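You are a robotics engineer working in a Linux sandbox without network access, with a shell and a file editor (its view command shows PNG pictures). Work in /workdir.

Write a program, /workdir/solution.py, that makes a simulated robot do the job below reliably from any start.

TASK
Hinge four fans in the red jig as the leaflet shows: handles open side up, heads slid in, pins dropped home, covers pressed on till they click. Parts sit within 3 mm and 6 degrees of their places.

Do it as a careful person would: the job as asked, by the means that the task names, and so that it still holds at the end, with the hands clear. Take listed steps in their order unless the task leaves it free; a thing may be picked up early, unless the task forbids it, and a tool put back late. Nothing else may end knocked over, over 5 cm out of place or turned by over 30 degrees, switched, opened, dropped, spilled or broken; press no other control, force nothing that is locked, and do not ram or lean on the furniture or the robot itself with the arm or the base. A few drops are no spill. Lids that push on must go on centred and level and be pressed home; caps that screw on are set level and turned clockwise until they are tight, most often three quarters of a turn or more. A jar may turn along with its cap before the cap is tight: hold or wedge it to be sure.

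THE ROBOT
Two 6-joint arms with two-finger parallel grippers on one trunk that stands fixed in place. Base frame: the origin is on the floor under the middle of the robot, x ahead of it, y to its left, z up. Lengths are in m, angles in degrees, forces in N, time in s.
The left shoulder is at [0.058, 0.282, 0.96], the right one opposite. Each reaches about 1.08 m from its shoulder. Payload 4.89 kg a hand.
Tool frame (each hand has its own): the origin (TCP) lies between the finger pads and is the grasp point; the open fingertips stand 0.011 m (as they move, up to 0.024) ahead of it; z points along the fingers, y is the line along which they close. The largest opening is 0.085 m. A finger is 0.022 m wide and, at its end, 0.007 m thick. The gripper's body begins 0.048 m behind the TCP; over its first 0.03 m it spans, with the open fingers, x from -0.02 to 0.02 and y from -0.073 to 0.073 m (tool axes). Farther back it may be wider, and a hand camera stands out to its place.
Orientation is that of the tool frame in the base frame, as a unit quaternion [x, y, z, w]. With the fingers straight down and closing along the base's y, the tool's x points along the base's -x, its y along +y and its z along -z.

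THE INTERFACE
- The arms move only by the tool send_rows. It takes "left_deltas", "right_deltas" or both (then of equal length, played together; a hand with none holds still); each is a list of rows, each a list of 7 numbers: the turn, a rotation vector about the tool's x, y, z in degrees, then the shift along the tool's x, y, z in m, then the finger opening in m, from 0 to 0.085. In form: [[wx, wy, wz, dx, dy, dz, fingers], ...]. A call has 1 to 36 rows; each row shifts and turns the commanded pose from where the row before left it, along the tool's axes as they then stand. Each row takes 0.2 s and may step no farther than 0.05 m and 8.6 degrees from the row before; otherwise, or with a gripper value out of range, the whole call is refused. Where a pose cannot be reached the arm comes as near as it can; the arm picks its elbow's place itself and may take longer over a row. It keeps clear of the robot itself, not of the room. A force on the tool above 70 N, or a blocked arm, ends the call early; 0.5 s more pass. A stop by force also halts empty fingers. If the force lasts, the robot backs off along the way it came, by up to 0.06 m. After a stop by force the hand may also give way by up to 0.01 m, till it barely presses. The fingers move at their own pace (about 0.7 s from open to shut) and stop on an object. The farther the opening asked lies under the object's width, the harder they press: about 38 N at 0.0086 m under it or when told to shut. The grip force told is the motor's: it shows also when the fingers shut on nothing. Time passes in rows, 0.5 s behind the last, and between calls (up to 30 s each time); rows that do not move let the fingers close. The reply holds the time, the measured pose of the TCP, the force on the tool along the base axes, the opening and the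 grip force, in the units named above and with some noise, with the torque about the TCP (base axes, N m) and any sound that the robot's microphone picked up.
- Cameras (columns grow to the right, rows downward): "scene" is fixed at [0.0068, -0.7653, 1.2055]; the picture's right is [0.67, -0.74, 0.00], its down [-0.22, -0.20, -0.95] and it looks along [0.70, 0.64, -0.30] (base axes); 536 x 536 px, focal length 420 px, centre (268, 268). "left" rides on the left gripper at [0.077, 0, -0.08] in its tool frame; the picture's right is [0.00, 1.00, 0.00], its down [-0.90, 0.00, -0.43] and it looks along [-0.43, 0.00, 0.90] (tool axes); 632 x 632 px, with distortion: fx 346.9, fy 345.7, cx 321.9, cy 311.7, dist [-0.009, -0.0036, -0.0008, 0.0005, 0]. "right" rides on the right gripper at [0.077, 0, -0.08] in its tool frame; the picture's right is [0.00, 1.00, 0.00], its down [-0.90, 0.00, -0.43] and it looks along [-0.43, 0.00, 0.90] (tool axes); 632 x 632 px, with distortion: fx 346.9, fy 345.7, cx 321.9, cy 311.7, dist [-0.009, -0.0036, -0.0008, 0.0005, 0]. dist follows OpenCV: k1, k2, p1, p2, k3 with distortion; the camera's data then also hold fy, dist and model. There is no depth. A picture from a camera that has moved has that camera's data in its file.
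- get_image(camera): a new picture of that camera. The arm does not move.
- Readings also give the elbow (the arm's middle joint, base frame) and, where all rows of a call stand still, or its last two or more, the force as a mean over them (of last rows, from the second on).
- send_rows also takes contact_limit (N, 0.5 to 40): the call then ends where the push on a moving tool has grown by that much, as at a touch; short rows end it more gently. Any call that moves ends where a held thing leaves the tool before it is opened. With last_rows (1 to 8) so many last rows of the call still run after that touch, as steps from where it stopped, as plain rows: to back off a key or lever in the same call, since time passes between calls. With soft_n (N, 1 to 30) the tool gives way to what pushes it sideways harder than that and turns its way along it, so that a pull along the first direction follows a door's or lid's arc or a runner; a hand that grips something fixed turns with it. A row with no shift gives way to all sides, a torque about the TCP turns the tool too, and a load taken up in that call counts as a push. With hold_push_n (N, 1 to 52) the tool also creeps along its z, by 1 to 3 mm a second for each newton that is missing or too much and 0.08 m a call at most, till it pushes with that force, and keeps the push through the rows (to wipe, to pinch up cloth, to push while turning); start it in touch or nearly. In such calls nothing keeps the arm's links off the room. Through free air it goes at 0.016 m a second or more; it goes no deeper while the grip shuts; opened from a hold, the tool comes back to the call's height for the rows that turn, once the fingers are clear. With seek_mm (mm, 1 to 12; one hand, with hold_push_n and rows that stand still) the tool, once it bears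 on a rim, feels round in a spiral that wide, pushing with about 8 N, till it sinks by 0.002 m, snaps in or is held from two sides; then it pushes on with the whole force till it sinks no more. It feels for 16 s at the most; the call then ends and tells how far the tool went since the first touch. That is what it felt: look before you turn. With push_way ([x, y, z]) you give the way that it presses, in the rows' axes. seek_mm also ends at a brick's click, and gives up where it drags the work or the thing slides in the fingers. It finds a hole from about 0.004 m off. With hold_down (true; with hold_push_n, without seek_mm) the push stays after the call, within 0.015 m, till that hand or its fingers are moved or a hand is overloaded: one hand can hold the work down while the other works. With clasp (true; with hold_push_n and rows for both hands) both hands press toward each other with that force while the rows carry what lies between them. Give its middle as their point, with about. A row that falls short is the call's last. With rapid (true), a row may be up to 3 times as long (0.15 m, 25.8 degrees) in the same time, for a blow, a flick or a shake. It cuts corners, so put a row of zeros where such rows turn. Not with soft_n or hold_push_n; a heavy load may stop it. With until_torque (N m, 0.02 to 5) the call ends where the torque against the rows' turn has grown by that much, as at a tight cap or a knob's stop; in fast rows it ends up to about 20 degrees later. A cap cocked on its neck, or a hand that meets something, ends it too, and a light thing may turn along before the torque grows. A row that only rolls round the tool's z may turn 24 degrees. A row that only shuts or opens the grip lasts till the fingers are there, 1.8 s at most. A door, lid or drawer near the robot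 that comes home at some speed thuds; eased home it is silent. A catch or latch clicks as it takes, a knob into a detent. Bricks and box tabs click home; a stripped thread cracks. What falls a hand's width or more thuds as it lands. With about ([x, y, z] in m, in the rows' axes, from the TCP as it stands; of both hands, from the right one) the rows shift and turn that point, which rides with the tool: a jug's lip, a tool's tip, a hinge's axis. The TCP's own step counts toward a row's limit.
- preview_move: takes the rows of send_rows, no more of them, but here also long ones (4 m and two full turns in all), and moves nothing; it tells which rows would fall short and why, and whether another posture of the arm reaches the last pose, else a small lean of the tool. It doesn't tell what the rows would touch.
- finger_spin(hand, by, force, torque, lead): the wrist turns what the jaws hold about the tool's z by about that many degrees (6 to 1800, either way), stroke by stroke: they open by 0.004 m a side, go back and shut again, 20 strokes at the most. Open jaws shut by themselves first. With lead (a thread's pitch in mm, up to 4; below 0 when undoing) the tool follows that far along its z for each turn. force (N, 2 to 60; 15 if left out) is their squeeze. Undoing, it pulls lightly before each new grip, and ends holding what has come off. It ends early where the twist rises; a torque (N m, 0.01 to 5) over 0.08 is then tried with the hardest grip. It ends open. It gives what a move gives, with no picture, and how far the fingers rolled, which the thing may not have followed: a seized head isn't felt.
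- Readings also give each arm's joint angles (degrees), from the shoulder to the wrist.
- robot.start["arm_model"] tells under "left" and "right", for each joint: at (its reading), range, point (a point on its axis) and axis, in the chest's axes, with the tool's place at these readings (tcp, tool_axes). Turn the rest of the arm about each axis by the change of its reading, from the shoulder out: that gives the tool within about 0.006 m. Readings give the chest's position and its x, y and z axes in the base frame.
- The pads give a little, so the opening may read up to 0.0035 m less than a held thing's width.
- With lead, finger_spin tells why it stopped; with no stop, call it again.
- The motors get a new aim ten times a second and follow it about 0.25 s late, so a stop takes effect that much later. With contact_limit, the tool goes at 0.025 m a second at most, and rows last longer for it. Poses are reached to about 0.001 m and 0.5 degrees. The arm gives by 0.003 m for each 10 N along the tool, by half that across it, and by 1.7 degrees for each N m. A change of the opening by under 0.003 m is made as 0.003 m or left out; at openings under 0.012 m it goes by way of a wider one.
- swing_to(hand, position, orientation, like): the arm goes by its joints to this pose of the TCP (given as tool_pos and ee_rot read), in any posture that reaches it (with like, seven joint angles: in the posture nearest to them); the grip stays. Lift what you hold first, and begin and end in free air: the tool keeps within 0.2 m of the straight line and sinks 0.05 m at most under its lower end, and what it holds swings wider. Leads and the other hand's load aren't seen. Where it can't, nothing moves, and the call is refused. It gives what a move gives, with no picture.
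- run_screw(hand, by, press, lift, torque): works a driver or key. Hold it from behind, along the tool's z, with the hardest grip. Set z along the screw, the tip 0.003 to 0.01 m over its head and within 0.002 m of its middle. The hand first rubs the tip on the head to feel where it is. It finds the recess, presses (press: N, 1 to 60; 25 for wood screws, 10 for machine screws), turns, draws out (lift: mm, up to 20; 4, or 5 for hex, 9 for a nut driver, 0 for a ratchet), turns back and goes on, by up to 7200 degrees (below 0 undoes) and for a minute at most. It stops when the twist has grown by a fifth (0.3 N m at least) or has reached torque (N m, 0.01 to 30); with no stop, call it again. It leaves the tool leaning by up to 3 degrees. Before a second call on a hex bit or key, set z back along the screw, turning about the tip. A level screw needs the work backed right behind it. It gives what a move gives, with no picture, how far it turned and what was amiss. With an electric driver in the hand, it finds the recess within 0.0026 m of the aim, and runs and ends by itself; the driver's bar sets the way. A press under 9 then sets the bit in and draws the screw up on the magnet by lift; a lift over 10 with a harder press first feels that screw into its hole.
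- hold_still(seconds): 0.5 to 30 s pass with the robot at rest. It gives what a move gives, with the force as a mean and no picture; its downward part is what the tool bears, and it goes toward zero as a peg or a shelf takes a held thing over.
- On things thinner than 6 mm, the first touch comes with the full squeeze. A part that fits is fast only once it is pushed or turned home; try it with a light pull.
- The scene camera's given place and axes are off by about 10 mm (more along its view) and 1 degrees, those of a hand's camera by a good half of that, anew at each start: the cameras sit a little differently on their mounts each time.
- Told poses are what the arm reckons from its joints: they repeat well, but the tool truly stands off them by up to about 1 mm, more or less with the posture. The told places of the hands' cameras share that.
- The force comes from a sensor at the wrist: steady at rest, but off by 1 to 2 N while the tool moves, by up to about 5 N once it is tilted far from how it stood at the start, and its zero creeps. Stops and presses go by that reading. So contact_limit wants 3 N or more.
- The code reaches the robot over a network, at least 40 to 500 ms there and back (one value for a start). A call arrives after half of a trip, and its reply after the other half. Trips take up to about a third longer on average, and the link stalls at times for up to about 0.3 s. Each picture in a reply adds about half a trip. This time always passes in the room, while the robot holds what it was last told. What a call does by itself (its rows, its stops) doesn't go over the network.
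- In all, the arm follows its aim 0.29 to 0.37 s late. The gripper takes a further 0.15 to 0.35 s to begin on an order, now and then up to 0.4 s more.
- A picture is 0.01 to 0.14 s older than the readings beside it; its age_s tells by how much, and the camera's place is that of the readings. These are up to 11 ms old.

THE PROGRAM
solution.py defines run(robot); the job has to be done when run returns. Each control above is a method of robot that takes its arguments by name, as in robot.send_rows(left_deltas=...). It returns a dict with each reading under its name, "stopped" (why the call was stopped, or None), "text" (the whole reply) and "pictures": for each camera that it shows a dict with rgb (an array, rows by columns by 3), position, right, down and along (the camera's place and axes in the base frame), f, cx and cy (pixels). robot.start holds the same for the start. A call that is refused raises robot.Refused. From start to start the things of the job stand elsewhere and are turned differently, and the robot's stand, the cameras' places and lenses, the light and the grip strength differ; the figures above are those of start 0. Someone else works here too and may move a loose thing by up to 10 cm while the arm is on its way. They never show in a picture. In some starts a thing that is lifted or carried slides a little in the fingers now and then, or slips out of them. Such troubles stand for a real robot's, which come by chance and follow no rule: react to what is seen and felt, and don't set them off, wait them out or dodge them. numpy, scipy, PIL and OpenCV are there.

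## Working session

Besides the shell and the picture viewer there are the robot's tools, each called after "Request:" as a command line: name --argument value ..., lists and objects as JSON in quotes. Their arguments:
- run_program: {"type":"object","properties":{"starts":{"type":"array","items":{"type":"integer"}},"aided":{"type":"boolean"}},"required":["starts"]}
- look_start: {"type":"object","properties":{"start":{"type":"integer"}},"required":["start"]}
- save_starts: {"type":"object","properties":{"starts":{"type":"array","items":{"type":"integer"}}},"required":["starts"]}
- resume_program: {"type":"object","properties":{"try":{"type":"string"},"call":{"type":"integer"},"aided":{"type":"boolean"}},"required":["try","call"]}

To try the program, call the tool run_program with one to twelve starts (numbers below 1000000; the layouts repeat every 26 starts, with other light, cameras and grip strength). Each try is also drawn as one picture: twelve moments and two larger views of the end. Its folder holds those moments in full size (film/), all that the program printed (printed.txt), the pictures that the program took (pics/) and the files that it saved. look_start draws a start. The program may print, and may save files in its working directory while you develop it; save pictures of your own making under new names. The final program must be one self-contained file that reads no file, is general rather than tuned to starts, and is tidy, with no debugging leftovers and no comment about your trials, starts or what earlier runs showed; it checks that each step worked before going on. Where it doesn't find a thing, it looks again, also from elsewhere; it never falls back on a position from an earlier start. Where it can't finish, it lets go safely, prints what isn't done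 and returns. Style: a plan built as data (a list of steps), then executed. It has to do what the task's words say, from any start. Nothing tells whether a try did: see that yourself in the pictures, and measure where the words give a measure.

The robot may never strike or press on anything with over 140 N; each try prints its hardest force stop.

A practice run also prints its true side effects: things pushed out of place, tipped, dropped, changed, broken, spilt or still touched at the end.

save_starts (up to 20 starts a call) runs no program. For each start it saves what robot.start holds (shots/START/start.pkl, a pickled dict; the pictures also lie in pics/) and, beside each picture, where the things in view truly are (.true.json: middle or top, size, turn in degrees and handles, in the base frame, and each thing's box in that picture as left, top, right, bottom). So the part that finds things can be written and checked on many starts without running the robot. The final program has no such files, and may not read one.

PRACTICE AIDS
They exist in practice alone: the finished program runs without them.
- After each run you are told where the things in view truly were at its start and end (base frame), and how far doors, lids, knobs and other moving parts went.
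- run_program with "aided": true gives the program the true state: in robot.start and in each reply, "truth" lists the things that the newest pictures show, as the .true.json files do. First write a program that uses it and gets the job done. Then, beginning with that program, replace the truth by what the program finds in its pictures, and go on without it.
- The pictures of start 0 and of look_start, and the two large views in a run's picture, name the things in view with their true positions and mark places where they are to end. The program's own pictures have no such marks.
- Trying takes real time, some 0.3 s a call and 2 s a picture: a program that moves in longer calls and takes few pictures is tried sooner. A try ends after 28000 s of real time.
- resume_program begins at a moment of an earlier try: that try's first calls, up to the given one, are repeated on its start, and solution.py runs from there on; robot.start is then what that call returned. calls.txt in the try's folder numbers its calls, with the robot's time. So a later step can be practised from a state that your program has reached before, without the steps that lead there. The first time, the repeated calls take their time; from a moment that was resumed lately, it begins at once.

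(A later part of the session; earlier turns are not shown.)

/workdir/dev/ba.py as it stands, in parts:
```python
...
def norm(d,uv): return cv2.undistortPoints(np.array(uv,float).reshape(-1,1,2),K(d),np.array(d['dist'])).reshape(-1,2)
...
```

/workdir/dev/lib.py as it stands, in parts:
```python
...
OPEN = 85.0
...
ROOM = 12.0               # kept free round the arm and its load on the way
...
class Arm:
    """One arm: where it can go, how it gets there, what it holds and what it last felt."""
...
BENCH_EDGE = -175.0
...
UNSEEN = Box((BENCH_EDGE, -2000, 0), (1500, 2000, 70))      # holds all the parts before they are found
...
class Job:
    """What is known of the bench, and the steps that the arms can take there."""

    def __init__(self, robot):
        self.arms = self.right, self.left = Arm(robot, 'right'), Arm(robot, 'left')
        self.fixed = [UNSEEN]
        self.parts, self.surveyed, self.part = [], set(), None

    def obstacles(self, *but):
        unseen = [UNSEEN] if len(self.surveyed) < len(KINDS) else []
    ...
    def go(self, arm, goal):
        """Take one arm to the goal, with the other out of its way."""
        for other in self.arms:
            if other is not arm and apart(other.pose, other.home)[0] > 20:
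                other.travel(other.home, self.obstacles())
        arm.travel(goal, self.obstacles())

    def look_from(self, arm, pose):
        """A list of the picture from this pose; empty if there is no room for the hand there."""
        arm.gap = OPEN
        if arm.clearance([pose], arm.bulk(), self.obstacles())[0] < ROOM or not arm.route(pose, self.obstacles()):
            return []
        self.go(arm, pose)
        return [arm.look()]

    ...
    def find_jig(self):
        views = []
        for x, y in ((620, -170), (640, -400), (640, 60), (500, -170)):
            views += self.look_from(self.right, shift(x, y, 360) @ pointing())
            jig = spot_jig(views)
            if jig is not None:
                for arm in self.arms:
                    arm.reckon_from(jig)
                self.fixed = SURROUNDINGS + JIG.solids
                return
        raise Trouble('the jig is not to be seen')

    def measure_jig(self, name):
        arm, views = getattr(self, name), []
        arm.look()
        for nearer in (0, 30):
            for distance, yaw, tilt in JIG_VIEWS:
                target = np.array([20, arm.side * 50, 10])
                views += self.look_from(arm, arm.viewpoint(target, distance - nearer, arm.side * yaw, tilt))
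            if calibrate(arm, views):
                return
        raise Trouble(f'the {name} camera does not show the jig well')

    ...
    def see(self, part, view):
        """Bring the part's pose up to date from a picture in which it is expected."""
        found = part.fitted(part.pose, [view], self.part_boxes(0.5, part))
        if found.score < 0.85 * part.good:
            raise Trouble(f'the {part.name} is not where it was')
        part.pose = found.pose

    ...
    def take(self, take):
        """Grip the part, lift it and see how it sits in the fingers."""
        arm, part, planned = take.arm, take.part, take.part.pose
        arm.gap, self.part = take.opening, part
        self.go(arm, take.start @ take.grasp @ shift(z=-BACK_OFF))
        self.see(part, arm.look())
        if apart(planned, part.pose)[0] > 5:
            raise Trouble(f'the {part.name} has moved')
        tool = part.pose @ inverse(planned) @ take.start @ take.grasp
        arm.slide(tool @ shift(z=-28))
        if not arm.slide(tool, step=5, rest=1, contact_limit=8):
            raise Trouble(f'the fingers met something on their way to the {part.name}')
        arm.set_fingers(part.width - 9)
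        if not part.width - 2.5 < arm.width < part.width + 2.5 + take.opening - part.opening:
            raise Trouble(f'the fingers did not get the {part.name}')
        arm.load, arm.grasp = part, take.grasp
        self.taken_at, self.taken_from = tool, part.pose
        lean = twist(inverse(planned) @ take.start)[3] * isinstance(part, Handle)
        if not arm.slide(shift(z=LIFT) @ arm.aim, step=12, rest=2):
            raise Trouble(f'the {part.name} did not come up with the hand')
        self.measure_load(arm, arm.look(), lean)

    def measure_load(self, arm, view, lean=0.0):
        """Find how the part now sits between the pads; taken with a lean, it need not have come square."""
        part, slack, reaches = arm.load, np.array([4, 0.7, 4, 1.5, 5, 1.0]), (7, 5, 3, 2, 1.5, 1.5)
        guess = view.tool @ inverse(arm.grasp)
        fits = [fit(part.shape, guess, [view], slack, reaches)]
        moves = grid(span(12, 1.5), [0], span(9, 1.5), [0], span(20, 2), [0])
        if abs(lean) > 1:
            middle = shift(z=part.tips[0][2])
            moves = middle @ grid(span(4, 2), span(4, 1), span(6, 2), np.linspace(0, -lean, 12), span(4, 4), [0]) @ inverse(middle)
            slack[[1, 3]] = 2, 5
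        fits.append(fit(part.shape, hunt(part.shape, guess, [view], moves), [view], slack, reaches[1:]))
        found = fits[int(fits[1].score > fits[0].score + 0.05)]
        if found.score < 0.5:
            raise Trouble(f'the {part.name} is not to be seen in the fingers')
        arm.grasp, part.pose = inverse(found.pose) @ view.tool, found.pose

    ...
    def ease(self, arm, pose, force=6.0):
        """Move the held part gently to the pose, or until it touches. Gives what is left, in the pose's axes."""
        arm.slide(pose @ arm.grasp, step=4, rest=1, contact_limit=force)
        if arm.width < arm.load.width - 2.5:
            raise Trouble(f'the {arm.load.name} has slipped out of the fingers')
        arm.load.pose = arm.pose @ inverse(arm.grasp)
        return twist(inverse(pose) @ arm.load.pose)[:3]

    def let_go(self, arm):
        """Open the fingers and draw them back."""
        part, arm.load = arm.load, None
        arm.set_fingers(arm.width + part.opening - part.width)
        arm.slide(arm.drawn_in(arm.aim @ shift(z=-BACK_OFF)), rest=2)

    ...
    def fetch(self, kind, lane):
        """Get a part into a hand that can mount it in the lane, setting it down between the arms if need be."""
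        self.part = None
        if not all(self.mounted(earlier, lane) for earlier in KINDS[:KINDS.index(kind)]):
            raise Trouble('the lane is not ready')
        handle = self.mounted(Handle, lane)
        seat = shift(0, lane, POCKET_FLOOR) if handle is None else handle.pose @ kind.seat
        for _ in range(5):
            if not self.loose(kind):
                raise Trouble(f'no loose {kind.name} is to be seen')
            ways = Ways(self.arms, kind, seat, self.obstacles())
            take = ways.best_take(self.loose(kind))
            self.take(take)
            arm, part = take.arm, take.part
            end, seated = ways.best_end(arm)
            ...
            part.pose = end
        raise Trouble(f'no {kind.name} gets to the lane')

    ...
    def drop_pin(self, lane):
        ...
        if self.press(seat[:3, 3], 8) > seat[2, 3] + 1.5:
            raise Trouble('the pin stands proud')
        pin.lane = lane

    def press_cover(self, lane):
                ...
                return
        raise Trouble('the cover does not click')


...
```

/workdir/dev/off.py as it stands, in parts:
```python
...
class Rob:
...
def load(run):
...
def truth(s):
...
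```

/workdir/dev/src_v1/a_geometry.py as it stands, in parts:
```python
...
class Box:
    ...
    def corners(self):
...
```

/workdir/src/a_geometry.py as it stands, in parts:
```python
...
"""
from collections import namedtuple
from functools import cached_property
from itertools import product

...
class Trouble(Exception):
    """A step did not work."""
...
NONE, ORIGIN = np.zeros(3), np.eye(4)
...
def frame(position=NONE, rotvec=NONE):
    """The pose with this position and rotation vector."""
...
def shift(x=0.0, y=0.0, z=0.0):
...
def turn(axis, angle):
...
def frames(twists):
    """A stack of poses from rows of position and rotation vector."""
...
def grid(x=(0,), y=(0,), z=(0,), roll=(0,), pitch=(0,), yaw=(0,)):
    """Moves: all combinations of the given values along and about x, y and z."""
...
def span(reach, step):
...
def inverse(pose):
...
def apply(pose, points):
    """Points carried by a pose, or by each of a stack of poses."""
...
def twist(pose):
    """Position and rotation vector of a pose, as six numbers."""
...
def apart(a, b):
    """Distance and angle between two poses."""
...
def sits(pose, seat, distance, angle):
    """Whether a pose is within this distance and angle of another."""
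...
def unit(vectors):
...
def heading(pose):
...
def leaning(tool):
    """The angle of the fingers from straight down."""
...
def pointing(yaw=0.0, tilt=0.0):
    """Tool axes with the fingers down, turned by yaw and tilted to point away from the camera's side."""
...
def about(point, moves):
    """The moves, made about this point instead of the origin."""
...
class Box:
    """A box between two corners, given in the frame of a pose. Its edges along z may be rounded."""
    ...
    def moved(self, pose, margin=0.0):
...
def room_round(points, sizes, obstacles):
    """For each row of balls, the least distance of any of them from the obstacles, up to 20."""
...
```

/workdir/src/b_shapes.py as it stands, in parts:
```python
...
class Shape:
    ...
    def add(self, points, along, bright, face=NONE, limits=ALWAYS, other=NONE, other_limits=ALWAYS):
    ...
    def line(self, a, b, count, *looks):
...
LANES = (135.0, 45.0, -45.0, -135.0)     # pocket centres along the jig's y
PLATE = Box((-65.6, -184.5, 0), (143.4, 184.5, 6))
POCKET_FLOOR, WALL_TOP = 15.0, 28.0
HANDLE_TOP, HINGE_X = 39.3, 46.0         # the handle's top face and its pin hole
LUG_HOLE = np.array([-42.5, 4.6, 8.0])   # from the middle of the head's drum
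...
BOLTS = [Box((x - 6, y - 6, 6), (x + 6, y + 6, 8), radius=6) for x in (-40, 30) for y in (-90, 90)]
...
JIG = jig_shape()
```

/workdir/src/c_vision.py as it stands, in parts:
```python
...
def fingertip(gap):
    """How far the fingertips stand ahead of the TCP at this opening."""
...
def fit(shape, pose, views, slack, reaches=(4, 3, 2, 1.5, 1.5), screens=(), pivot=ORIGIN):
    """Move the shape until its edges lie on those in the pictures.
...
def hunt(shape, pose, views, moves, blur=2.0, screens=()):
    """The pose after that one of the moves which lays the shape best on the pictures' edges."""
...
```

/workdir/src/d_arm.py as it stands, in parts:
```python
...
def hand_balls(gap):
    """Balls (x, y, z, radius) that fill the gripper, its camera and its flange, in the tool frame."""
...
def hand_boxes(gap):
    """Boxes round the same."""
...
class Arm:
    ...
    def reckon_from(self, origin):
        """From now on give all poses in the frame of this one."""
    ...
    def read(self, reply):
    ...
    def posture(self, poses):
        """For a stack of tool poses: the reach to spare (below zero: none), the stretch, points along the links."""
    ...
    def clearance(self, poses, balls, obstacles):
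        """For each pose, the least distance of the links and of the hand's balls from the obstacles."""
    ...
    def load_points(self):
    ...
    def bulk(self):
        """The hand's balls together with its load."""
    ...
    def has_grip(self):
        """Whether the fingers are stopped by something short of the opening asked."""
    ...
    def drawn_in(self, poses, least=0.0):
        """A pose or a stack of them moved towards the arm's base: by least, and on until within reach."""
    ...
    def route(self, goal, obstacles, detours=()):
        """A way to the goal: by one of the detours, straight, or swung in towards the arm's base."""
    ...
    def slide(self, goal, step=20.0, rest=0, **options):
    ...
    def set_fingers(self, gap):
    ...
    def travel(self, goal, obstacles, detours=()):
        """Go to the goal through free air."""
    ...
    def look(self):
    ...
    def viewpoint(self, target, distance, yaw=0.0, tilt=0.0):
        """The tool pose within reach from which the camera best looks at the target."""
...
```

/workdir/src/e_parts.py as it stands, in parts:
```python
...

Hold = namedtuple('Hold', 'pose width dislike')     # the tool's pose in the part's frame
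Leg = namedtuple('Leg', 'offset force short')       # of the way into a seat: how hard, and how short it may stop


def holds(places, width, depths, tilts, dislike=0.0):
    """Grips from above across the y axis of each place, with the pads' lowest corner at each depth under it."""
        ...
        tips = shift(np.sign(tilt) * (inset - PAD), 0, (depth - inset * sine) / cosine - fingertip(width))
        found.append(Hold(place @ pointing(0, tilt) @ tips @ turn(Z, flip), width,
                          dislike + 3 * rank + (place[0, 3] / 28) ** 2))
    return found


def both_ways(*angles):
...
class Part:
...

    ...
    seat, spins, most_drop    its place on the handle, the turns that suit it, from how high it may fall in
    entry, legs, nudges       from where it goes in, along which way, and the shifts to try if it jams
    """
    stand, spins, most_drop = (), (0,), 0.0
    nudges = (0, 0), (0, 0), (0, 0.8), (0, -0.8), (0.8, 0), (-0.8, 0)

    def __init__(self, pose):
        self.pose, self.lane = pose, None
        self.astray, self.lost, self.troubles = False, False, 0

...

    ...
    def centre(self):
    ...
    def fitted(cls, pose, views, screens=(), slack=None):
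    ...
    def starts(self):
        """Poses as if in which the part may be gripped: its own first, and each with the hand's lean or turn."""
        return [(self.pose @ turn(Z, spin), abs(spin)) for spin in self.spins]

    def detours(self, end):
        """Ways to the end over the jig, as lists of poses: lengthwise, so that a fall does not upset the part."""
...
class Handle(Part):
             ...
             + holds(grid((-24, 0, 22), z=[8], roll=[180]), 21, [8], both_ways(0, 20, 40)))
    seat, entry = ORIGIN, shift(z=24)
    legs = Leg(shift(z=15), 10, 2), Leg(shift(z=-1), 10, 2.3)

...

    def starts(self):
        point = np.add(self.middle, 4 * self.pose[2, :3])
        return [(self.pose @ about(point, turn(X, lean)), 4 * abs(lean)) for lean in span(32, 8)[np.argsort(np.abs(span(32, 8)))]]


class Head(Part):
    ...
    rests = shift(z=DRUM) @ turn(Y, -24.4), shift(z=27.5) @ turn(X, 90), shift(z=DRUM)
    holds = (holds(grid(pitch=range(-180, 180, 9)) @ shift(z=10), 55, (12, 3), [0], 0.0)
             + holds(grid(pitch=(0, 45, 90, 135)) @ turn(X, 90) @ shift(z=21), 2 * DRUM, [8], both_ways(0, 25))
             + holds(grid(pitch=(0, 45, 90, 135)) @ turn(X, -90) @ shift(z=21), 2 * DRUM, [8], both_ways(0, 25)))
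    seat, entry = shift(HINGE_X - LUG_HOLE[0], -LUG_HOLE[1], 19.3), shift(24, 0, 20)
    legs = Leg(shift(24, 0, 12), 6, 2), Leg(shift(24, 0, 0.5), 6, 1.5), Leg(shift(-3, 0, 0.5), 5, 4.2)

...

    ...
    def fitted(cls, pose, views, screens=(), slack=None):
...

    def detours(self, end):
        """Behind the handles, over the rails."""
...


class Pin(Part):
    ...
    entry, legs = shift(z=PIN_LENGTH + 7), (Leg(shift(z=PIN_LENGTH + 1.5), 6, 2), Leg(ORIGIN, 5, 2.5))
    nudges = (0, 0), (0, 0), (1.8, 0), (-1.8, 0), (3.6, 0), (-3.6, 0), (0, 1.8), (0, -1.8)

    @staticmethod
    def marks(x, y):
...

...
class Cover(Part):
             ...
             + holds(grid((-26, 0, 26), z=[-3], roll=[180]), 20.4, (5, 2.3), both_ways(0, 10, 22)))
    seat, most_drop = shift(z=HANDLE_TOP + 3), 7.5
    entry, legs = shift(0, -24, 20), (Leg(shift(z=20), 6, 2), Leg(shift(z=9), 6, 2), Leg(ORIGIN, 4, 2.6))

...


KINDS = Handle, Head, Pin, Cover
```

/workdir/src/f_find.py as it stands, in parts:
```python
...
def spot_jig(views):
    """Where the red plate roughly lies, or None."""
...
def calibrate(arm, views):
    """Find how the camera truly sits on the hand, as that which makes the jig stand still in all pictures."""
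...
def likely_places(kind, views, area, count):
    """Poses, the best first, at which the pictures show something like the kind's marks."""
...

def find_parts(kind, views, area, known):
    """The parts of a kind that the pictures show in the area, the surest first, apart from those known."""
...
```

```bash
cd /workdir; python3 - <<'E'
p='/workdir/src/e_parts.py'; s=open(p).read()
s=s.replace('''Hold = namedtuple('Hold', 'pose width dislike')     # the tool's pose in the part's frame
Leg = namedtuple('Leg', 'offset force short')       # of the way into a seat: how hard, and how short it may stop
''','''PLAY = 10.0     # the fingers open this much wider than a part

Leg = namedtuple('Leg', 'offset force short')       # of the way into a seat: how hard, and how short it may stop
Start = namedtuple('Start', 'pose play dislike')    # a part is gripped as if it lay in this pose


@dataclass(eq=False)
class Hold:
    """The tool's pose in the frame of a part, and the part's width between the pads."""
    pose: np.ndarray
    width: float
    dislike: float = 0.0

    @property
    def tips(self):
        """The corners of the fingertips in the tool frame."""
        return np.array([(x, y, fingertip(self.width)) for x in (-PAD, PAD) for y in (-self.width / 2, self.width / 2)])

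    @cached_property
    def sweep(self):
        """Balls in the part's frame that fill the hand as it comes in and shuts."""
        stages = [(hand_balls(self.width + play), self.pose @ shift(z=-back)) for play, back in ((0, 0), (PLAY, 0), (PLAY, 25))]
        return np.vstack([np.c_[apply(pose, balls[:, :3]), balls[:, 3]] for balls, pose in stages])
''')
s=s.replace('''    entry, legs, nudges       from where it goes in, along which way, and the shifts to try if it jams
''','''    entry, legs, nudges       from where it goes in, along which way, and the shifts to try if it jams
    tolerance                 how far off its seat it may then lie, along and about the axes
''')
s=s.replace('''        """Poses as if in which the part may be gripped: its own first, and each with the hand's lean or turn."""
        return [(self.pose @ turn(Z, spin), abs(spin)) for spin in self.spins]
''','''        """Ways to come at the part, the plainest first."""
        return [Start(self.pose @ turn(Z, spin), play, abs(spin) / 50 + (play < PLAY))
                for play in (PLAY, 4.0) for spin in self.spins]

    def sits_in(self, seat):
        """Whether the part lies in the seat, if perhaps not yet pressed home."""
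        face = shift(*self.face)
        return all(np.abs(twist(inverse(seat @ face) @ self.pose @ face)) < self.tolerance)
''')
s=s.replace('''        point = np.add(self.middle, 4 * self.pose[2, :3])
        return [(self.pose @ about(point, turn(X, lean)), 4 * abs(lean)) for lean in span(32, 8)[np.argsort(np.abs(span(32, 8)))]]
''','''        """Beyond the reach of a square grip the hand leans sideways, and the jaws roll the handle square."""
        point = np.add(self.middle, 4 * self.pose[2, :3])
        return super().starts() + [Start(self.pose @ about(point, turn(X, lean)), PLAY + 0.55 * abs(lean), (lean / 12) ** 2)
                                   for lean in both_ways(7, 13, 18, 23, 28, 33)]
''')
s=s.replace('''    seat, entry = ORIGIN, shift(z=24)
''','''    seat, tolerance, entry = ORIGIN, (1.8, 1.8, 1.8, 2, 2, 2), shift(z=24)
''')
s=s.replace('''    seat, entry = shift(HINGE_X - LUG_HOLE[0], -LUG_HOLE[1], 19.3), shift(24, 0, 20)
''','''    seat, tolerance = shift(HINGE_X - LUG_HOLE[0], -LUG_HOLE[1], 19.3), (1.4, 1.4, 1.8, 4, 4, 4)
    entry = shift(24, 0, 20)
''')
s=s.replace("[0], 0.0)","[0])")
s=s.replace('''    nudges = (0, 0), (0, 0), (1.8, 0), (-1.8, 0), (3.6, 0), (-3.6, 0), (0, 1.8), (0, -1.8)
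''','''    nudges = (0, 0), (0, 0), (1.8, 0), (-1.8, 0), (3.6, 0), (-3.6, 0), (0, 1.8), (0, -1.8)
    tolerance = 2, 2, 20, 8, 8, 360
''')
s=s.replace('''    seat, most_drop = shift(z=HANDLE_TOP + 3), 7.5
''','''    seat, tolerance, most_drop = shift(z=HANDLE_TOP + 3), (2, 1.5, 4, 6, 4, 2), 9.0
''')
s=s.replace("def holds(places, width, depths, tilts, dislike=0.0):","def holds(places, width, depths, tilts):")
s=s.replace('''        found.append(Hold(place @ pointing(0, tilt) @ tips @ turn(Z, flip), width,
                          dislike + 3 * rank + (place[0, 3] / 28) ** 2))''','''        found.append(Hold(place @ pointing(0, tilt) @ tips @ turn(Z, flip), width, 3 * rank + (place[0, 3] / 28) ** 2))''')
open(p,'w').write(s)
p='/workdir/src/a_geometry.py'; s=open(p).read()
s=s.replace('''from collections import namedtuple
from functools import cached_property
''','''from collections import Counter, namedtuple
from dataclasses import dataclass
from functools import cache, cached_property
''')
open(p,'w').write(s)
E
python3 --version
cat > src/g_moves.py <<'E'
# ---------------------------------------------------------------------------- choosing a carry

BACK_OFF, LIFT = 45.0, 30.0     # the straight way onto a part, and up with it
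SEAT, SPOT, MEETING = range(3)  # where a carry ends: in the seat, on a free spot of the bench, at the other hand
DETOUR_COSTS = 0.0, 6.0, 15.0
MEETING_POINT = -20, 220, 165

Take = namedtuple('Take', 'cost arm part start hold')
End = namedtuple('End', 'cost sort pose')


def tightness(spare, room):
    """A cost that grows as reach and room run short, endless where they run out."""
    spare, room = np.maximum(spare, 0), np.maximum(room, 0)
    cost = 1.5 * np.exp(-spare / 15) + 10 * np.exp(-spare / 2) + 3 * np.exp(-room / 2.5) + 10 * np.exp(-room / 0.6)
    return np.where((spare > 0) & (room > 0), cost, np.inf)


def strain(arm, tools, balls, obstacles, most_lean=78):
    """For each tool pose the cost of coming to it along the fingers and of leaving it upwards."""
    spare, room = np.zeros((2, len(tools)))
    stages = tools, tools @ shift(z=-BACK_OFF), shift(z=LIFT) @ tools
    able = leaning(tools) < most_lean
    spare[able] = np.min([arm.posture(poses[able]).spare for poses in stages], 0)
    able = spare > 0
    for poses in stages[:2]:
        found = arm.clearance(poses[able], balls, obstacles)
        room[able] = found if poses is tools else np.minimum(room[able], found)
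        able = room > 0
    return tightness(spare, room) + (leaning(tools) / 35) ** 2 + (1 + tools[:, 0, 0]) / 8


def strains(arm, tools, gaps, obstacles):
    """The same for a table of tool poses with an opening for each column."""
    costs = np.zeros(tools.shape[:2])
    for gap in set(gaps):
        same = gaps == gap
        costs[:, same] = strain(arm, tools[:, same].reshape(-1, 4, 4), hand_balls(gap), obstacles).reshape(len(tools), -1)
    return costs


def tools_at(poses, holds):
    """A table of tool poses, a row for each pose of the part and a column for each hold; and the widths."""
    return np.reshape(poses, (-1, 1, 4, 4)) @ np.array([hold.pose for hold in holds]), np.array([hold.width for hold in holds])


def drop_height(kind, seat, hold):
    """How far above its seat a part has to be let go for the fingertips to stay off the handle."""
    lowest = apply(seat @ hold.pose, hold.tips)[:, 2].min()
    return max(POCKET_FLOOR + HANDLE_TOP + 1 - lowest, 0) if kind.most_drop else 0.0


@cache
def clashes(hold, kind):
    """While one hand has the part by this hold: the cost of each of the kind's holds for the other."""
    boxes = [box.moved(hold.pose) for play in (0, PLAY) for box in hand_boxes(hold.width + play)]
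    facing = np.array([other.pose[:3, 2] @ hold.pose[:3, 2] < 0.25 for other in kind.holds])
    balls, room = np.array([other.sweep for other in kind.holds])[facing], np.zeros(len(facing))
    room[facing] = room_round(balls[..., :3], balls[..., 3], boxes)
    return tightness(np.inf, room - 1)


def ways_to_take(arms, part, obstacles):
    """For each arm and each way to come at the part, the cost of every hold."""
    ways = []
    for start in part.starts():
        tools, widths = tools_at(start.pose, part.holds)
        ways += [(arm, start, strains(arm, tools, widths + start.play, obstacles)[0] + start.dislike) for arm in arms]
        if len(ways) == len(arms) and min(costs.min() for _, _, costs in ways) < 1.5:
            break
    return ways


class Ways:
    """The ways of a kind of part to one seat: straight there, or taken anew from the bench or the other hand."""

    def __init__(self, arms, kind, seat, obstacles):
        self.arms, self.kind, self.seat, self.obstacles = arms, kind, seat, obstacles
        self.ends, self.tables, self.rest = [], [], {}
        self.allow_more()

    def other(self, arm):
        return self.arms[arm is self.arms[0]]

    def poses(self, sort):
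        """The poses of the part at which a carry of this sort may end."""
        kind = self.kind
        if sort == SEAT:
            return self.seat @ grid(yaw=kind.spins)
        if sort == MEETING:
            turns = Rotation.random(1200, random_state=0).as_rotvec(degrees=True)
            return shift(*MEETING_POINT) @ frames(np.c_[0 * turns, turns]) @ shift(*-np.array(kind.middle))
        poses = shift(20, 260) @ grid(span(135, 27), span(216, 27), yaw=range(0, 360, 30)) @ kind.rests[0]
        points = apply(poses, kind.hull)
        room = room_round(points, 0.0, [box for box in self.obstacles if box.corners[:, 2].max() > 1])
        poses = poses[(room > 16) & (points[..., 0].min(1) > BENCH_EDGE + 50)]
        return np.random.default_rng(0).permutation(poses)[:250]

    def table(self, sort, arm, holds):
        """The cost of being there: a row for each end of this sort, a column for each hold."""
        kind, (tools, widths) = self.kind, tools_at(self.ends[sort], holds)
        if sort == SPOT:
            return strains(arm, tools, widths + PLAY, self.obstacles)
        if sort == SEAT:
            drops = np.array([drop_height(kind, self.seat, hold) for hold in holds])
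            lifts = np.array([shift(z=drop + 3 * (drop > 0)) for drop in drops])
            costs = [strains(arm, move @ tools, widths + PLAY, self.obstacles) for move in (lifts, kind.entry)]
            return np.max(costs, 0) + np.abs(kind.spins)[:, None] / 50 + np.where(drops > kind.most_drop, np.inf, 0)
        # At a meeting each arm keeps to its own side.
        costs, facing = np.full(tools.shape[:2], np.inf), -arm.side * tools[..., 1, 2] > 0.45
        body = hand_balls(OPEN)[hand_balls(OPEN)[:, 3] > 20]
        middle = Box((-900, 0, 0), (900, -arm.side * 900, 900), shift(y=MEETING_POINT[1] - arm.side * 50))
        costs[facing] = strain(arm, tools[facing], body, self.obstacles + [UNSEEN, middle], 100) / 3
        return costs

    def onward(self, sort, arm, holds):
        """The cost of all that follows, for the same rows and columns."""
        if sort == SEAT:
            return 0.0
        if sort == SPOT:
            anew = np.hstack([self.tables[sort][each] + self.rest[each] for each in self.arms])
            return anew.min(1, keepdims=True) + DETOUR_COSTS[sort]
        anew = self.tables[sort][self.other(arm)] + self.rest[self.other(arm)]
        return np.stack([(anew + clashes(hold, self.kind)).min(1) for hold in holds], 1) + DETOUR_COSTS[sort]

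    def allow_more(self):
        """Reckon with one more sort of end, and find anew what each hold costs from its grip to the seat."""
        sort, holds = len(self.ends), self.kind.holds
        self.ends.append(self.poses(sort))
        self.tables.append({arm: self.table(sort, arm, holds) for arm in self.arms})
        for _ in range(sort + 1):
            totals = {arm: np.vstack([tables[arm] + self.onward(k, arm, holds) for k, tables in enumerate(self.tables)])
                      for arm in self.arms}
            self.rest = {arm: totals[arm].min(0) + [hold.dislike for hold in holds] for arm in self.arms}

    def cheapest(self, choices):
        """The best of the choices, with more sorts of end allowed as long as they may pay. None if all are endless."""
        best = min(choices(), key=lambda choice: choice.cost)
        if len(self.ends) <= MEETING and best.cost > DETOUR_COSTS[len(self.ends)] * 1.3 + 4:
            self.allow_more()
            return self.cheapest(choices)
        return best if best.cost < np.inf else None

    def best_take(self, parts):
        """Which of the parts to take next, and how. The nearest goes first, so that none is carried over another."""
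        nearest = min(apart(part.pose, self.seat)[0] for part in parts)
        ways = [(part, arm, start, costs + (apart(part.pose, self.seat)[0] - nearest) / 80) for part in parts
                for arm, start, costs in ways_to_take(self.arms, part, self.obstacles) if costs.min() < np.inf]

        def choices():
            for part, arm, start, costs in ways:
                totals = costs + self.rest[arm]
                yield Take(totals.min(), arm, part, start, part.holds[totals.argmin()])

        return self.cheapest(choices) if ways else None

    def best_end(self, arm):
        """Where to bring the part as the arm now holds it."""
        def choices():
            for sort, poses in enumerate(self.ends):
                totals = (self.table(sort, arm, [arm.hold]) + self.onward(sort, arm, [arm.hold]))[:, 0]
                yield End(totals.min(), sort, poses[totals.argmin()])

        return self.cheapest(choices)

    def best_handover(self, giver):
        """How the other hand best takes the part that the giver holds out."""
        arm, part = self.other(giver), giver.load
        nearest = np.abs(self.ends[MEETING] - part.pose)[:, :3, :3].sum((1, 2)).argmin()
        totals = self.tables[MEETING][arm][nearest] + self.rest[arm] + clashes(giver.hold, self.kind)
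        if totals.min() < np.inf:
            return Take(totals.min(), arm, part, Start(part.pose, PLAY, 0.0), part.holds[totals.argmin()])
        return None


E
cat > src/h_job.py <<'E'
# ---------------------------------------------------------------------------- the job

# What stands about the jig and is to be left alone.
SURROUNDINGS = [
    Box((BENCH_EDGE, -2000, -40), (1500, 2000, 0)),                                 # the bench
    Box((-4, -182, 0), (8, 250, 305), shift(174, 0, 4) @ turn(Y, 30)),              # the leaflet
    Box((174, -178, 0), (370, 246, 9)),                                             # its foot
    Box((-26, 564, 0), (46, 674, 165)), Box((-14, 577, 165), (34, 684, 278)),       # the spray bottle
    Box((305, 250, 0), (390, 450, 20)), Box((415, -600, 0), (600, 600, 270)),       # boxes and cartons
    Box((165, 520, 0), (370, 770, 65)),                                             # finished fans
    Box((250, -400, 0), (440, -170, 28)),                                           # the scale
]
JIG_VIEWS = (300, 0, 0), (270, 0, 30), (260, 45, 10), (250, -40, -12), (260, -45, 30), (250, -90, 5), (250, -130, 10)
SURVEY_VIEWS = (0.15, -0.25, 0, 5), (-0.15, 0.25, 0, -10), (0.5, 0, -30, 15), (-0.5, 0, 30, -15), (0, 0.9, 0, 0), (0, -0.9, 0, 0)
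SEARCH_VIEWS = (0, -20), (0, 15), (70, 8), (-70, 8), (140, 0), (-140, 0), (35, -5), (-35, -5)
SEARCH_REACH = 130


class Job:
    """What is known of the bench, and the steps that the arms can take there."""

    def __init__(self, robot):
        self.arms = self.right, self.left = Arm(robot, 'right'), Arm(robot, 'left')
        self.fixed, self.parts, self.done = [], [], set()

    def part_boxes(self, margin=0.0, but=None):
        return [box for part in self.parts if part is not but and not part.lost for box in part.boxes(margin)]

    def obstacles(self, arm=None):
        """What an arm has to keep clear of; without an arm, what lies on the bench."""
        if arm is None:
            return self.fixed + self.part_boxes(but=self.right.load or self.left.load)
        others = [box for other in self.arms if other is not arm for box in other.boxes()]
        return self.fixed + self.part_boxes(but=arm.load) + others

    def loose(self, kind):
        return [part for part in self.parts if isinstance(part, kind) and part.lane is None and not part.lost]

    def mounted(self, kind, lane):
        return next((part for part in self.parts if isinstance(part, kind) and part.lane == lane), None)

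    def seat(self, kind, lane):
        """Where the part of this kind belongs in the lane."""
        if not all(self.mounted(earlier, lane) for earlier in KINDS[:KINDS.index(kind)]):
            raise Trouble('the lane is not ready for it')
        return shift(0, lane, POCKET_FLOOR) if kind is Handle else self.mounted(Handle, lane).pose @ kind.seat

    def lose(self, part, reason):
        """Note that a part is not where it was thought to be. Gives the trouble to raise."""
        self.done.discard((Job.mount, type(part), part.lane))
        part.lane, part.lost, part.searched = None, True, False
        return Trouble(f'the {part.name} {reason}')

    def make_way(self, arm):
        for other in self.arms:
            if other is not arm and other.load is None and not sits(other.pose, other.home, 20, 20):
                other.travel(other.home, self.obstacles(other))

    def go(self, arm, goal, detours=()):
        """Take one arm to the goal, with the other out of its way."""
        self.make_way(arm)
        arm.travel(goal, self.obstacles(arm), detours)
        if arm.load is not None:
            self.check_grip(arm)

    # ------------------------------------------------------------------------ looking round

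    def look_from(self, arm, pose):
        """A list of the picture from this pose; empty if there is no room for the hand there."""
        self.make_way(arm)
        arm.gap, obstacles = OPEN, self.obstacles(arm)
        if arm.clearance(pose[None], arm.bulk(), obstacles + [UNSEEN])[0] < ROOM or not arm.route(pose, obstacles):
            return []
        self.go(arm, pose)
        return [arm.look()]

    def park(self):
        for arm in self.arms:
            arm.travel(arm.home, self.obstacles())

    def find_jig(self):
        views = []
        for x, y in ((620, -170), (640, -400), (640, 60), (500, -170)):
            views += self.look_from(self.right, shift(x, y, 360) @ pointing())
            jig = spot_jig(views)
            if jig is not None:
                for arm in self.arms:
                    arm.reckon_from(jig)
                self.fixed = SURROUNDINGS + JIG.solids + BOLTS
                return
        raise Trouble('the jig is not to be seen')

    def measure_jig(self, name):
        arm, views = getattr(self, name), []
        arm.look()
        for nearer in (0, 30):
            for distance, yaw, tilt in JIG_VIEWS:
                target = np.array([20, arm.side * 50, 10])
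                views += self.look_from(arm, arm.viewpoint(target, distance - nearer, arm.side * yaw, tilt))
            if calibrate(arm, views):
                return
        raise Trouble(f'the {name} camera does not show the jig well')

    def arm_over(self, y):
        return self.left if y > LANES[0] + 60 else self.right

    def survey(self, kind):
        """Find the parts of a kind where they are laid out, from more places and farther afield while some lack."""
        x, y, half_x, half_y = kind.supply
        arm, views, found = self.arm_over(y), [], []
        for count, (dx, dy, yaw, tilt) in enumerate(SURVEY_VIEWS):
            target = np.array([x + dx * half_x, y + dy * half_y, kind.height])
            views += self.look_from(arm, arm.viewpoint(target, kind.distance, yaw, tilt))
            if len(views) >= 2:
                wider = 100 * (count > 2)
                found = find_parts(kind, views, (x, y, half_x + wider, half_y + wider))[:len(LANES)]
                if len(found) == len(LANES):
                    break
        self.fixed = self.fixed + [box.moved(part.pose) for part in found for box in kind.stand]
        missing = [kind(shift(x, y, kind.height)) for _ in LANES[len(found):]]
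        self.parts += found + missing
        for part in missing:
            self.lose(part, 'is not with the others')

    def search(self, part):
        """Look for a lost part round the place where it was last known, then farther and farther off."""
        places = [(x, y) for x in (-70, 110) for y in range(-520, 521, 173)]
        places.sort(key=lambda place: np.linalg.norm(place - part.centre[:2]))
        part.searched = True
        for x, y in [part.centre[:2]] + places:
            arm, views, target = self.arm_over(y), [], np.array([max(x, BENCH_EDGE + 50), y, 15])
            for yaw, tilt in SEARCH_VIEWS:
                views += self.look_from(arm, arm.viewpoint(target, part.distance, yaw, tilt)) * (len(views) < 5)
                if len(views) == 5:
                    break
            pose = find_stray(part, views, target, self.part_boxes(), self.fixed)
            if pose is not None:
                part.pose, part.lost, part.astray = pose, False, True
                return

    def see(self, part, view, slack=None, screens=()):
        """Bring the part's pose up to date from a picture in which it is expected."""
        found = part.fitted(part.pose, [view], self.part_boxes(0.5, part) + JIG.screens + list(screens), slack)
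        if found.score > 0.8 * part.good:
            part.pose = found.pose
        elif found.count >= 20:
            raise self.lose(part, 'is not where it was')

    # ------------------------------------------------------------------------ handling

    def back_off(self, arm, opening, distance=BACK_OFF):
        """Open the fingers and draw them back."""
        arm.load = None
        arm.set_fingers(opening)
        arm.slide(arm.drawn_in(arm.aim @ shift(z=-distance)), rest=2)

    def let_go(self, arm, distance=BACK_OFF):
        if arm.load.most_drop:
            arm.set_fingers(arm.hold.width + 2)
        self.back_off(arm, arm.hold.width + arm.play_left, distance)

    def grip(self, take, giver=None):
        """Come to the part, see it once more, and shut the fingers on it."""
        arm, part, hold, planned = take.arm, take.part, take.hold, take.part.pose
        arm.gap = opening = hold.width + take.start.play
        self.go(arm, take.start.pose @ hold.pose @ shift(z=-BACK_OFF - 20 * bool(giver)))
        if giver is None:
            self.see(part, arm.look())
        else:
            self.see(part, arm.look(), (2, 2, 2, 1, 1, 1), giver.boxes())
        if not sits(part.pose, planned, 5, 8):
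            raise Trouble(f'the {part.name} has moved')
        tool = part.pose @ inverse(planned) @ take.start.pose @ hold.pose
        if arm.slide(tool @ shift(z=-28)) and arm.slide(tool, step=5, rest=1, contact_limit=8):
            arm.set_fingers(hold.width - 9)
            if arm.has_grip() and arm.width < opening - min(take.start.play - 1.5, 6):
                arm.load, arm.hold, arm.taken_at, arm.play_left = part, hold, tool, PLAY
                return
        self.back_off(arm, opening)
        raise self.lose(part, 'did not come between the fingers')

    def check_grip(self, arm):
        arm.load.pose = arm.pose @ inverse(arm.hold.pose)
        if not arm.has_grip():
            raise Trouble(f'the {arm.load.name} has slipped out of the fingers')

    def take(self, take, seat):
        """Grip the part, lift it and see how it sits in the fingers."""
        arm, part = take.arm, take.part
        self.grip(take)
        lean = twist(inverse(part.pose) @ take.start.pose)[3]
        if sits(part.pose, seat, 22, 20):
            arm.slide(shift(part.entry[0, 3]) @ arm.aim, step=4, contact_limit=8)
        if not arm.slide(shift(z=LIFT) @ arm.aim, step=10, rest=2):
            raise Trouble(f'the {part.name} did not come up with the hand')
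        self.measure_load(arm, arm.look(), lean)

    def measure_load(self, arm, view, lean=0.0):
        """Find how the part now sits between the pads. It may have slid down; taken with a lean, it may be askew."""
        self.check_grip(arm)
        part, closing = arm.load, view.tool[:3, 1]
        ahead = unit(np.cross(closing, Z))
        pads = view.tool @ shift(z=fingertip(arm.width) - 8)
        pads[:3, :3] = np.column_stack([ahead, closing, np.cross(ahead, closing)])
        slack, moves = [part.creep, 0.5, 4, 1.5, 5, 1], grid(span(part.creep, part.creep), z=np.arange(-24, 4, 1.5), pitch=span(15, 3))
        if abs(lean) > 3:
            slack[1], slack[3] = 2, 5
            moves = grid(span(3, 3), span(4, 1), span(6, 2), span(abs(lean), abs(lean) / 10), span(4, 4))
        pivot = inverse(part.pose) @ pads
        guesses = part.pose, hunt(part.shape, part.pose, [view], pivot @ moves @ inverse(pivot))
        fits = [fit(part.shape, guess, [view], slack, (5, 3, 2, 1.5, 1.5), pivot=inverse(guess) @ pads) for guess in guesses]
        found = fits[int(fits[1].score > fits[0].score + 0.05)]
        if found.score < 0.5:
            raise Trouble(f'the {part.name} is not to be seen in the fingers')
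        arm.hold, part.pose = Hold(inverse(found.pose) @ view.tool, arm.hold.width), found.pose

    def carry(self, arm, pose, detours=()):
        """Bring the load to the pose and see how it is then held. Gives the picture."""
        self.go(arm, pose @ arm.hold.pose, [np.array(detour) @ arm.hold.pose for detour in detours])
        view = arm.look()
        self.measure_load(arm, view)
        return view

    def ease(self, arm, pose, force=6.0):
        """Move the load gently to the pose, or until it touches. Gives the way that is left."""
        way = unit((pose - arm.load.pose)[:3, 3])
        arm.slide(pose @ arm.hold.pose, step=4, rest=1, contact_limit=force)
        self.check_grip(arm)
        return (pose - arm.load.pose)[:3, 3] @ way

    def set_down(self, arm, pose):
        self.carry(arm, shift(z=14) @ pose)
        self.ease(arm, shift(z=-1.5) @ pose)
        arm.load.pose = pose
        self.let_go(arm)

    def hand_over(self, giver, pose, ways):
        self.carry(giver, pose)
        take = ways.best_handover(giver)
        if take is None:
            raise Trouble(f'the other hand cannot get at the {giver.load.name}')
        self.grip(take, giver)
        self.let_go(giver, BACK_OFF + 25)
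        self.measure_load(take.arm, take.arm.look())
        return take.arm

    def press(self, point, force, start):
        """Press down on a point with the shut fingertips, from start above it. Gives the height reached."""
        tips = holds([shift(*point) @ turn(Z, yaw) for yaw in (0, 40, -40)], 0.0, [0.01], (0, 8, 16, 24))
        tools = np.array([hold.pose @ shift(np.sign(leaning(hold.pose).round()) * 3) for hold in tips[::2]])
        costs = np.array([strain(arm, shift(z=start) @ tools, hand_balls(0), self.obstacles())
                          + 2 * sits(arm.pose, arm.home, 20, 20) for arm in self.arms])
        row, column = np.unravel_index(costs.argmin(), costs.shape)
        arm, tool = self.arms[row], tools[column]
        arm.gap = 0.0
        self.go(arm, shift(z=start) @ tool)
        arm.slide(shift(z=-3) @ tool, step=3, contact_limit=4)
        arm.play([], rest=10, hold_push_n=force, push_way=list(map(float, -tool[2, :3])))
        height = arm.pose[2, 3] - tool[2, 3]
        arm.slide(shift(z=30) @ arm.aim, rest=2)
        return height

    def put_down(self, arm):
        """Lower the load as it is held, where it was taken or on the nearest free place, and let it go."""
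        if np.linalg.norm((arm.pose - arm.taken_at)[:2, 3]) > 10:
            balls, here = arm.bulk(), arm.aim.copy()
            here[:2, 3] = 0
            lowest = (apply(here, balls[:, :3])[:, 2] - balls[:, 3]).min()
            tools = grid(np.arange(-100, 160, 20), span(480, 20), [14 - lowest]) @ here
            costs = strain(arm, tools, balls + (0, 0, 0, 8), self.obstacles(), 120)
            costs += np.linalg.norm((tools - arm.aim)[:, :2, 3], axis=1) / 100
            if costs.min() < np.inf and arm.route(tools[costs.argmin()], self.obstacles(arm)):
                arm.play(arm.route(tools[costs.argmin()], self.obstacles(arm)), rest=2)
        if arm.has_grip():
            arm.slide(shift(z=-LIFT - 10) @ arm.aim, step=4, rest=1, contact_limit=5)

    def recover(self):
        """After a step that failed: free the hands. What they held has to be found again."""
        for arm in self.arms:
            if arm.load is not None:
                if arm.has_grip():
                    self.put_down(arm)
                arm.load.pose = arm.pose @ inverse(arm.hold.pose)
                self.lose(arm.load, 'was let go')
                self.let_go(arm)

    # ------------------------------------------------------------------------ mounting a part

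    def insert(self, arm, seat):
        """Move the load along its legs into the seat. If it jams, take it out again and give False."""
        part, passed = arm.load, [arm.aim]
        drop = drop_height(part, seat, arm.hold)
        for leg in part.legs:
            offset = shift(z=max(drop - leg.offset[2, 3], 0) if drop else 0) @ leg.offset
            if self.ease(arm, offset @ seat, leg.force) > leg.short:
                for pose in passed[::-1]:
                    arm.slide(pose, step=6, rest=1)
                self.check_grip(arm)
                return False
            passed.append(arm.aim)
        return True

    def seat_load(self, arm, end, lane):
        """Hold the part before its seat, measure both in one picture, put it in and let it go."""
        part, handle = arm.load, self.mounted(Handle, lane)
        spin = inverse(self.seat(type(part), lane)) @ end
        for nudge in part.nudges:
            view = self.carry(arm, part.entry @ end, part.detours(part.entry @ end))
            if handle is None:
                seen = fit(JIG, ORIGIN, [view], (1, 1, 0.5, 0.1, 0.1, 0.2), (3, 2, 1.5), self.part_boxes(1.0)).pose
            else:
                seen = ORIGIN
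                self.see(handle, view)
            seat = seen @ self.seat(type(part), lane)
            if self.insert(arm, shift(*nudge) @ seat @ spin):
                self.let_go(arm)
                part.pose = seat
                return
        raise Trouble(f'the {part.name} does not go in')

    def bring(self, kind, lane):
        """Get a loose part into its seat, taking it anew on the way if need be. Gives the part and the arm."""
        seat = self.seat(kind, lane)
        for _ in range(5):
            ways, loose = Ways(self.arms, kind, seat, self.obstacles()), self.loose(kind)
            astray = [part for part in loose if part.astray]
            take = astray and ways.best_take(astray) or loose and ways.best_take(loose)
            if not take:
                raise Trouble(f'no loose {kind.name} is within reach')
            self.take(take, seat)
            arm, end = take.arm, ways.best_end(take.arm)
            for _ in range(2):
                if end and end.sort == MEETING:
                    arm = self.hand_over(arm, end.pose, ways)
                    end = ways.best_end(arm)
            if not end or end.sort == MEETING:
                raise Trouble(f'the {kind.name} cannot be brought to the lane as it is held')
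            if end.sort == SEAT:
                self.seat_load(arm, end.pose, lane)
                return take.part, arm
            self.set_down(arm, end.pose)
        raise Trouble(f'no {kind.name} gets to the lane')

    def mount(self, kind, lane):
        """Bring a part of the kind into its seat in the lane, see that it lies there, and press it home."""
        for part in self.parts:
            if part.lost and not part.searched:
                self.search(part)
        part = next((part for part in self.loose(kind) if part.sits_in(self.seat(kind, lane))), None)
        if part is None:
            part, arm = self.bring(kind, lane)
            view = arm.look()
            if kind is not Handle:
                self.see(self.mounted(Handle, lane), view)
            if kind is not Pin:
                self.see(part, view, (2, 2, 2, 2, 2, 3) if kind is Cover else None)
            if not part.sits_in(self.seat(kind, lane)):
                raise self.lose(part, 'does not lie in its seat')
        seat = self.seat(kind, lane)
        if kind is Pin:
            if not any(self.press(seat[:3, 3], force, 22) < 1.5 for force in (8, 20)):
                raise self.lose(part, 'stands proud')
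            part.pose = seat
        if kind is Cover:
            for arm in self.arms:
                arm.heard = ''
            for force in (30, 50, None):
                if any('snap' in arm.heard or 'click' in arm.heard for arm in self.arms):
                    break
                if force is None:
                    raise self.lose(part, 'does not click')
                self.press(seat[:3, 3], force, 10)
            part.pose = seat
        part.lane, part.astray = lane, False


E
cat > src/i_run.py <<'E'
# ---------------------------------------------------------------------------- the plan

PLAN = [
    (Job.find_jig,),
    (Job.measure_jig, 'right'), (Job.survey, Pin), (Job.survey, Head),
    (Job.measure_jig, 'left'), (Job.survey, Cover), (Job.survey, Handle),
    *[(Job.mount, Handle, lane) for lane in LANES[::-1]],
    *[(Job.mount, Head, lane) for lane in LANES],
    *[(Job.mount, Pin, lane) for lane in LANES],
    *[(Job.mount, Cover, lane) for lane in LANES[::-1]],
    (Job.park,),
]
TRIES = 6


def run(robot):
    """Take the first step that is not done, until none is left that has a try to spare."""
    job, tries, reasons = Job(robot), Counter(), {}
    while steps := [step for step in PLAN if step not in job.done and tries[step] < TRIES]:
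        step = action, *arguments = steps[0]
        tries[step] += 1
        try:
            action(job, *arguments)
            job.done.add(step)
        except Trouble as trouble:
            reasons[step] = trouble
            job.recover()
    for step in PLAN:
        if step not in job.done:
            print('Not done:', *[getattr(word, '__name__', word) for word in step], '-', reasons.get(step, 'it came undone'))
E
python3 - <<'E'
p='/workdir/src/e_parts.py'; s=open(p).read()
s=s.replace("    stand, spins, most_drop = (), (0,), 0.0\n","    stand, spins, most_drop, creep = (), (0,), 0.0, 3.0\n")
s=s.replace("self.astray, self.lost, self.troubles = False, False, 0","self.astray = self.lost = self.searched = False")
s=s.replace("    tolerance = 2, 2, 20, 8, 8, 360\n","    tolerance, creep = (2, 2, 20, 8, 8, 360), 0.15\n")
open(p,'w').write(s)
p='/workdir/src/f_find.py'; s=open(p).read()
i=s.index('def find_parts')
s=s[:i]+'''def find_parts(kind, views, area):
    """The parts of a kind that the pictures show laid out in the area, the surest first."""
    fits = [kind.fitted(pose, views) for pose in likely_places(kind, views, area, 14)]
    parts = []
    for found in sorted(fits, key=lambda found: -found.score):
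        beside_jig = PLATE.distance(found.pose[:3, 3] * (1, 1, 0)) > 5
        if found.score > kind.good and beside_jig and all(apart(part.pose, found.pose)[0] > 0.9 * kind.holds[0].width for part in parts):
            parts.append(kind(found.pose))
    return parts


def find_stray(part, views, target, known, fixed):
    return None


'''
open(p,'w').write(s)
E
./build.sh
```

```text
Python 3.13.15
1646 solution.py
```

```bash
cd /workdir/dev; cat > plan_all.py <<'E'
from off import *
import time
J=pickle.load(open('/workdir/dev/jigs.pkl','rb'))
def world(s):
    job=Job(Rob(s)); T=truth(s); o=np.r_[J[s%26],760]
    for a in job.arms: a.reckon_from(shift(*J[s%26])); a.aim=a.pose=a.home
    job.fixed=SURROUNDINGS+JIG.solids+BOLTS
    for k in KINDS:
        for c,yaw in T[k.name]:
            p=shift(*(c-o)[:2],k.height)@turn(Z,0 if k is Pin else yaw)@shift(11*(k is Head)); job.parts.append(k(p)); job.fixed=job.fixed+[b.moved(p) for b in k.stand]
    return job
def desc(tool): return f"{leaning(tool):.0f}{'f' if tool[0,0]>0.3 else ''}"
def sim(job,k,lane,line,only=None):
    seat=job.seat(k,lane)
    def go(a,goal,det=()):
        for o in job.arms:
            if o is not a and o.load is None: o.aim=o.pose=o.home
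        r=a.route(goal,job.obstacles(a),det)
        if r is None: line.append('!!ROUTE')
        elif a.load is not None:
            h=apply(np.array(r),a.load_points())[...,2].min(1); line.append(f'h{h.max():.0f}/{len(r)}')
        a.aim=a.pose=goal
    for _ in range(4):
        w=Ways(job.arms,k,seat,job.obstacles()); t=w.best_take([only] if only else job.loose(k))
        if t is None: line.append(f'!!NONE {k.name} {lane}'); return
        a=t.arm; tool=t.start.pose@t.hold.pose; a.gap=a.width=t.hold.width+t.start.play
        line.append(f"| {k.name[:2]}{a.name[0].upper()}{desc(tool)} c{t.cost:.1f}"+(f' d{t.hold.dislike:.0f}' if t.hold.dislike>2 else '')+(f' st{t.start.dislike:.1f}' if t.start.dislike else ''))
        go(a,tool@shift(z=-BACK_OFF)); a.aim=shift(z=LIFT)@tool; a.load,a.hold,a.width=t.part,t.hold,t.hold.width; part=t.part; part.pose=a.aim@inverse(a.hold.pose)
        e=w.best_end(a)
        while e and e.sort==MEETING:
            go(a,e.pose@a.hold.pose); part.pose=e.pose; t=w.best_handover(a); b=t.arm; b.gap=b.width=t.hold.width+PLAY
            line.append(f'HAND {desc(a.aim)}>{desc(e.pose@t.hold.pose)}'); go(b,e.pose@t.hold.pose@shift(z=-65)); b.aim=e.pose@t.hold.pose; b.load,b.hold,b.width=part,t.hold,t.hold.width
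            a.load=None; a.aim=a.aim@shift(z=-70); 
            if a.route(a.home,job.obstacles(a)) is None: line.append('!!HOME')
            a=b; e=w.best_end(a)
        if e is None: line.append('!!NOEND'); return
        if e.sort==SEAT: go(a,k.entry@e.pose@a.hold.pose,[np.array(d)@a.hold.pose for d in part.detours(k.entry@e.pose)]); line.append('>'+desc(a.aim))
        else: go(a,shift(z=14)@e.pose@a.hold.pose); line.append(f'SPOT({e.pose[0,3]:.0f},{e.pose[1,3]:.0f},{heading(e.pose):.0f})')
        a.load=None; part.pose=e.pose; a.aim=a.pose=a.drawn_in(e.pose@a.hold.pose@shift(z=-BACK_OFF))
        if e.sort==SEAT: part.lane=lane; return
if __name__=='__main__':
  for s in map(int,sys.argv[1:]):
    job=world(s); t0=time.time(); line=[]
    for st in PLAN:
        if st[0] is Job.mount:
            try: sim(job,st[1],st[2],line)
            except Trouble as e: line.append('!!'+str(e))
    print(s,J[s],f'{time.time()-t0:.0f}s',' '.join(line))
E
time python3 plan_all.py 23 0 12
```

```text
23 (759, -220) 6s | haR12 c1.0 h43/46 >12 | haR24 c2.5 h43/41 >24 | haL12 c1.0 h43/39 >12 | haL26 c12.6 st3.7 h80/22 SPOT(-61,476,0) | haL0 c0.7 h43/35 >0 | heR9 c0.6 h46/29 >9 | heR0 c0.4 h46/28 >0 | heR0 c0.4 h46/24 >0 | heR0 c0.4 h46/22 >0 | piR0 c1.5 h69/20 >0 | piR8 c1.4 h69/18 >8 | piR8 c1.4 h69/20 >8 | piR8 c1.4 h69/33 >8 | coR0 c1.1 h71/49 >0 | coR0 c1.1 h71/44 >0 | coR0 c1.1 h71/40 >0 | coR0 c1.2 h71/34 >0
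0 (809, -170) 5s | haR24f c3.3 h43/48 >24 | haL24 c2.6 h44/44 >24 | haL22 c4.2 st2.2 h48/41 >12 | haL12 c7.9 h42/14 SPOT(-61,476,180) | haL0 c1.1 h43/59 >0f | heR18 c1.1 h46/26 >18 | heR9 c0.7 h46/27 >9 | heR9 c0.6 h46/22 >9 | heR9 c0.6 h46/20 >9 | piR8 c1.5 h69/26 >8 | piR8 c1.5 h69/20 >8 | piR0 c1.5 h69/21 >0 | piR8 c1.4 h69/17 >8 | coR0 c1.1 h71/49 >0 | coR10 c1.2 h71/44 >10 | coR10 c1.3 h71/40 >10 | coL10 c1.2 h71/36 >10
12 (709, -170) 3s | haR12 c0.8 h43/48 >12 | haL12 c2.0 h43/68 >12f | haL0 c0.9 h43/40 >0 | haL24 c2.3 h66/38 >24 | heR0 c0.5 h46/29 >0 | heR0 c0.4 h46/30 >0 | heR0 c0.4 h46/23 >0 | heR0 c0.4 h46/23 >0 | piR8 c1.4 h69/24 >8 | piR8 c1.4 h69/18 >8 | piR8 c1.4 h69/20 >8 | piR8 c1.4 h69/22 >8 | coR0 c1.1 h71/49 >0 | coR0 c1.1 h71/45 >0 | coR0 c1.1 h71/41 >0 | coL0 c1.1 h71/34 >0
real	0m14.412s
user	0m14.281s
sys	0m0.344s
```

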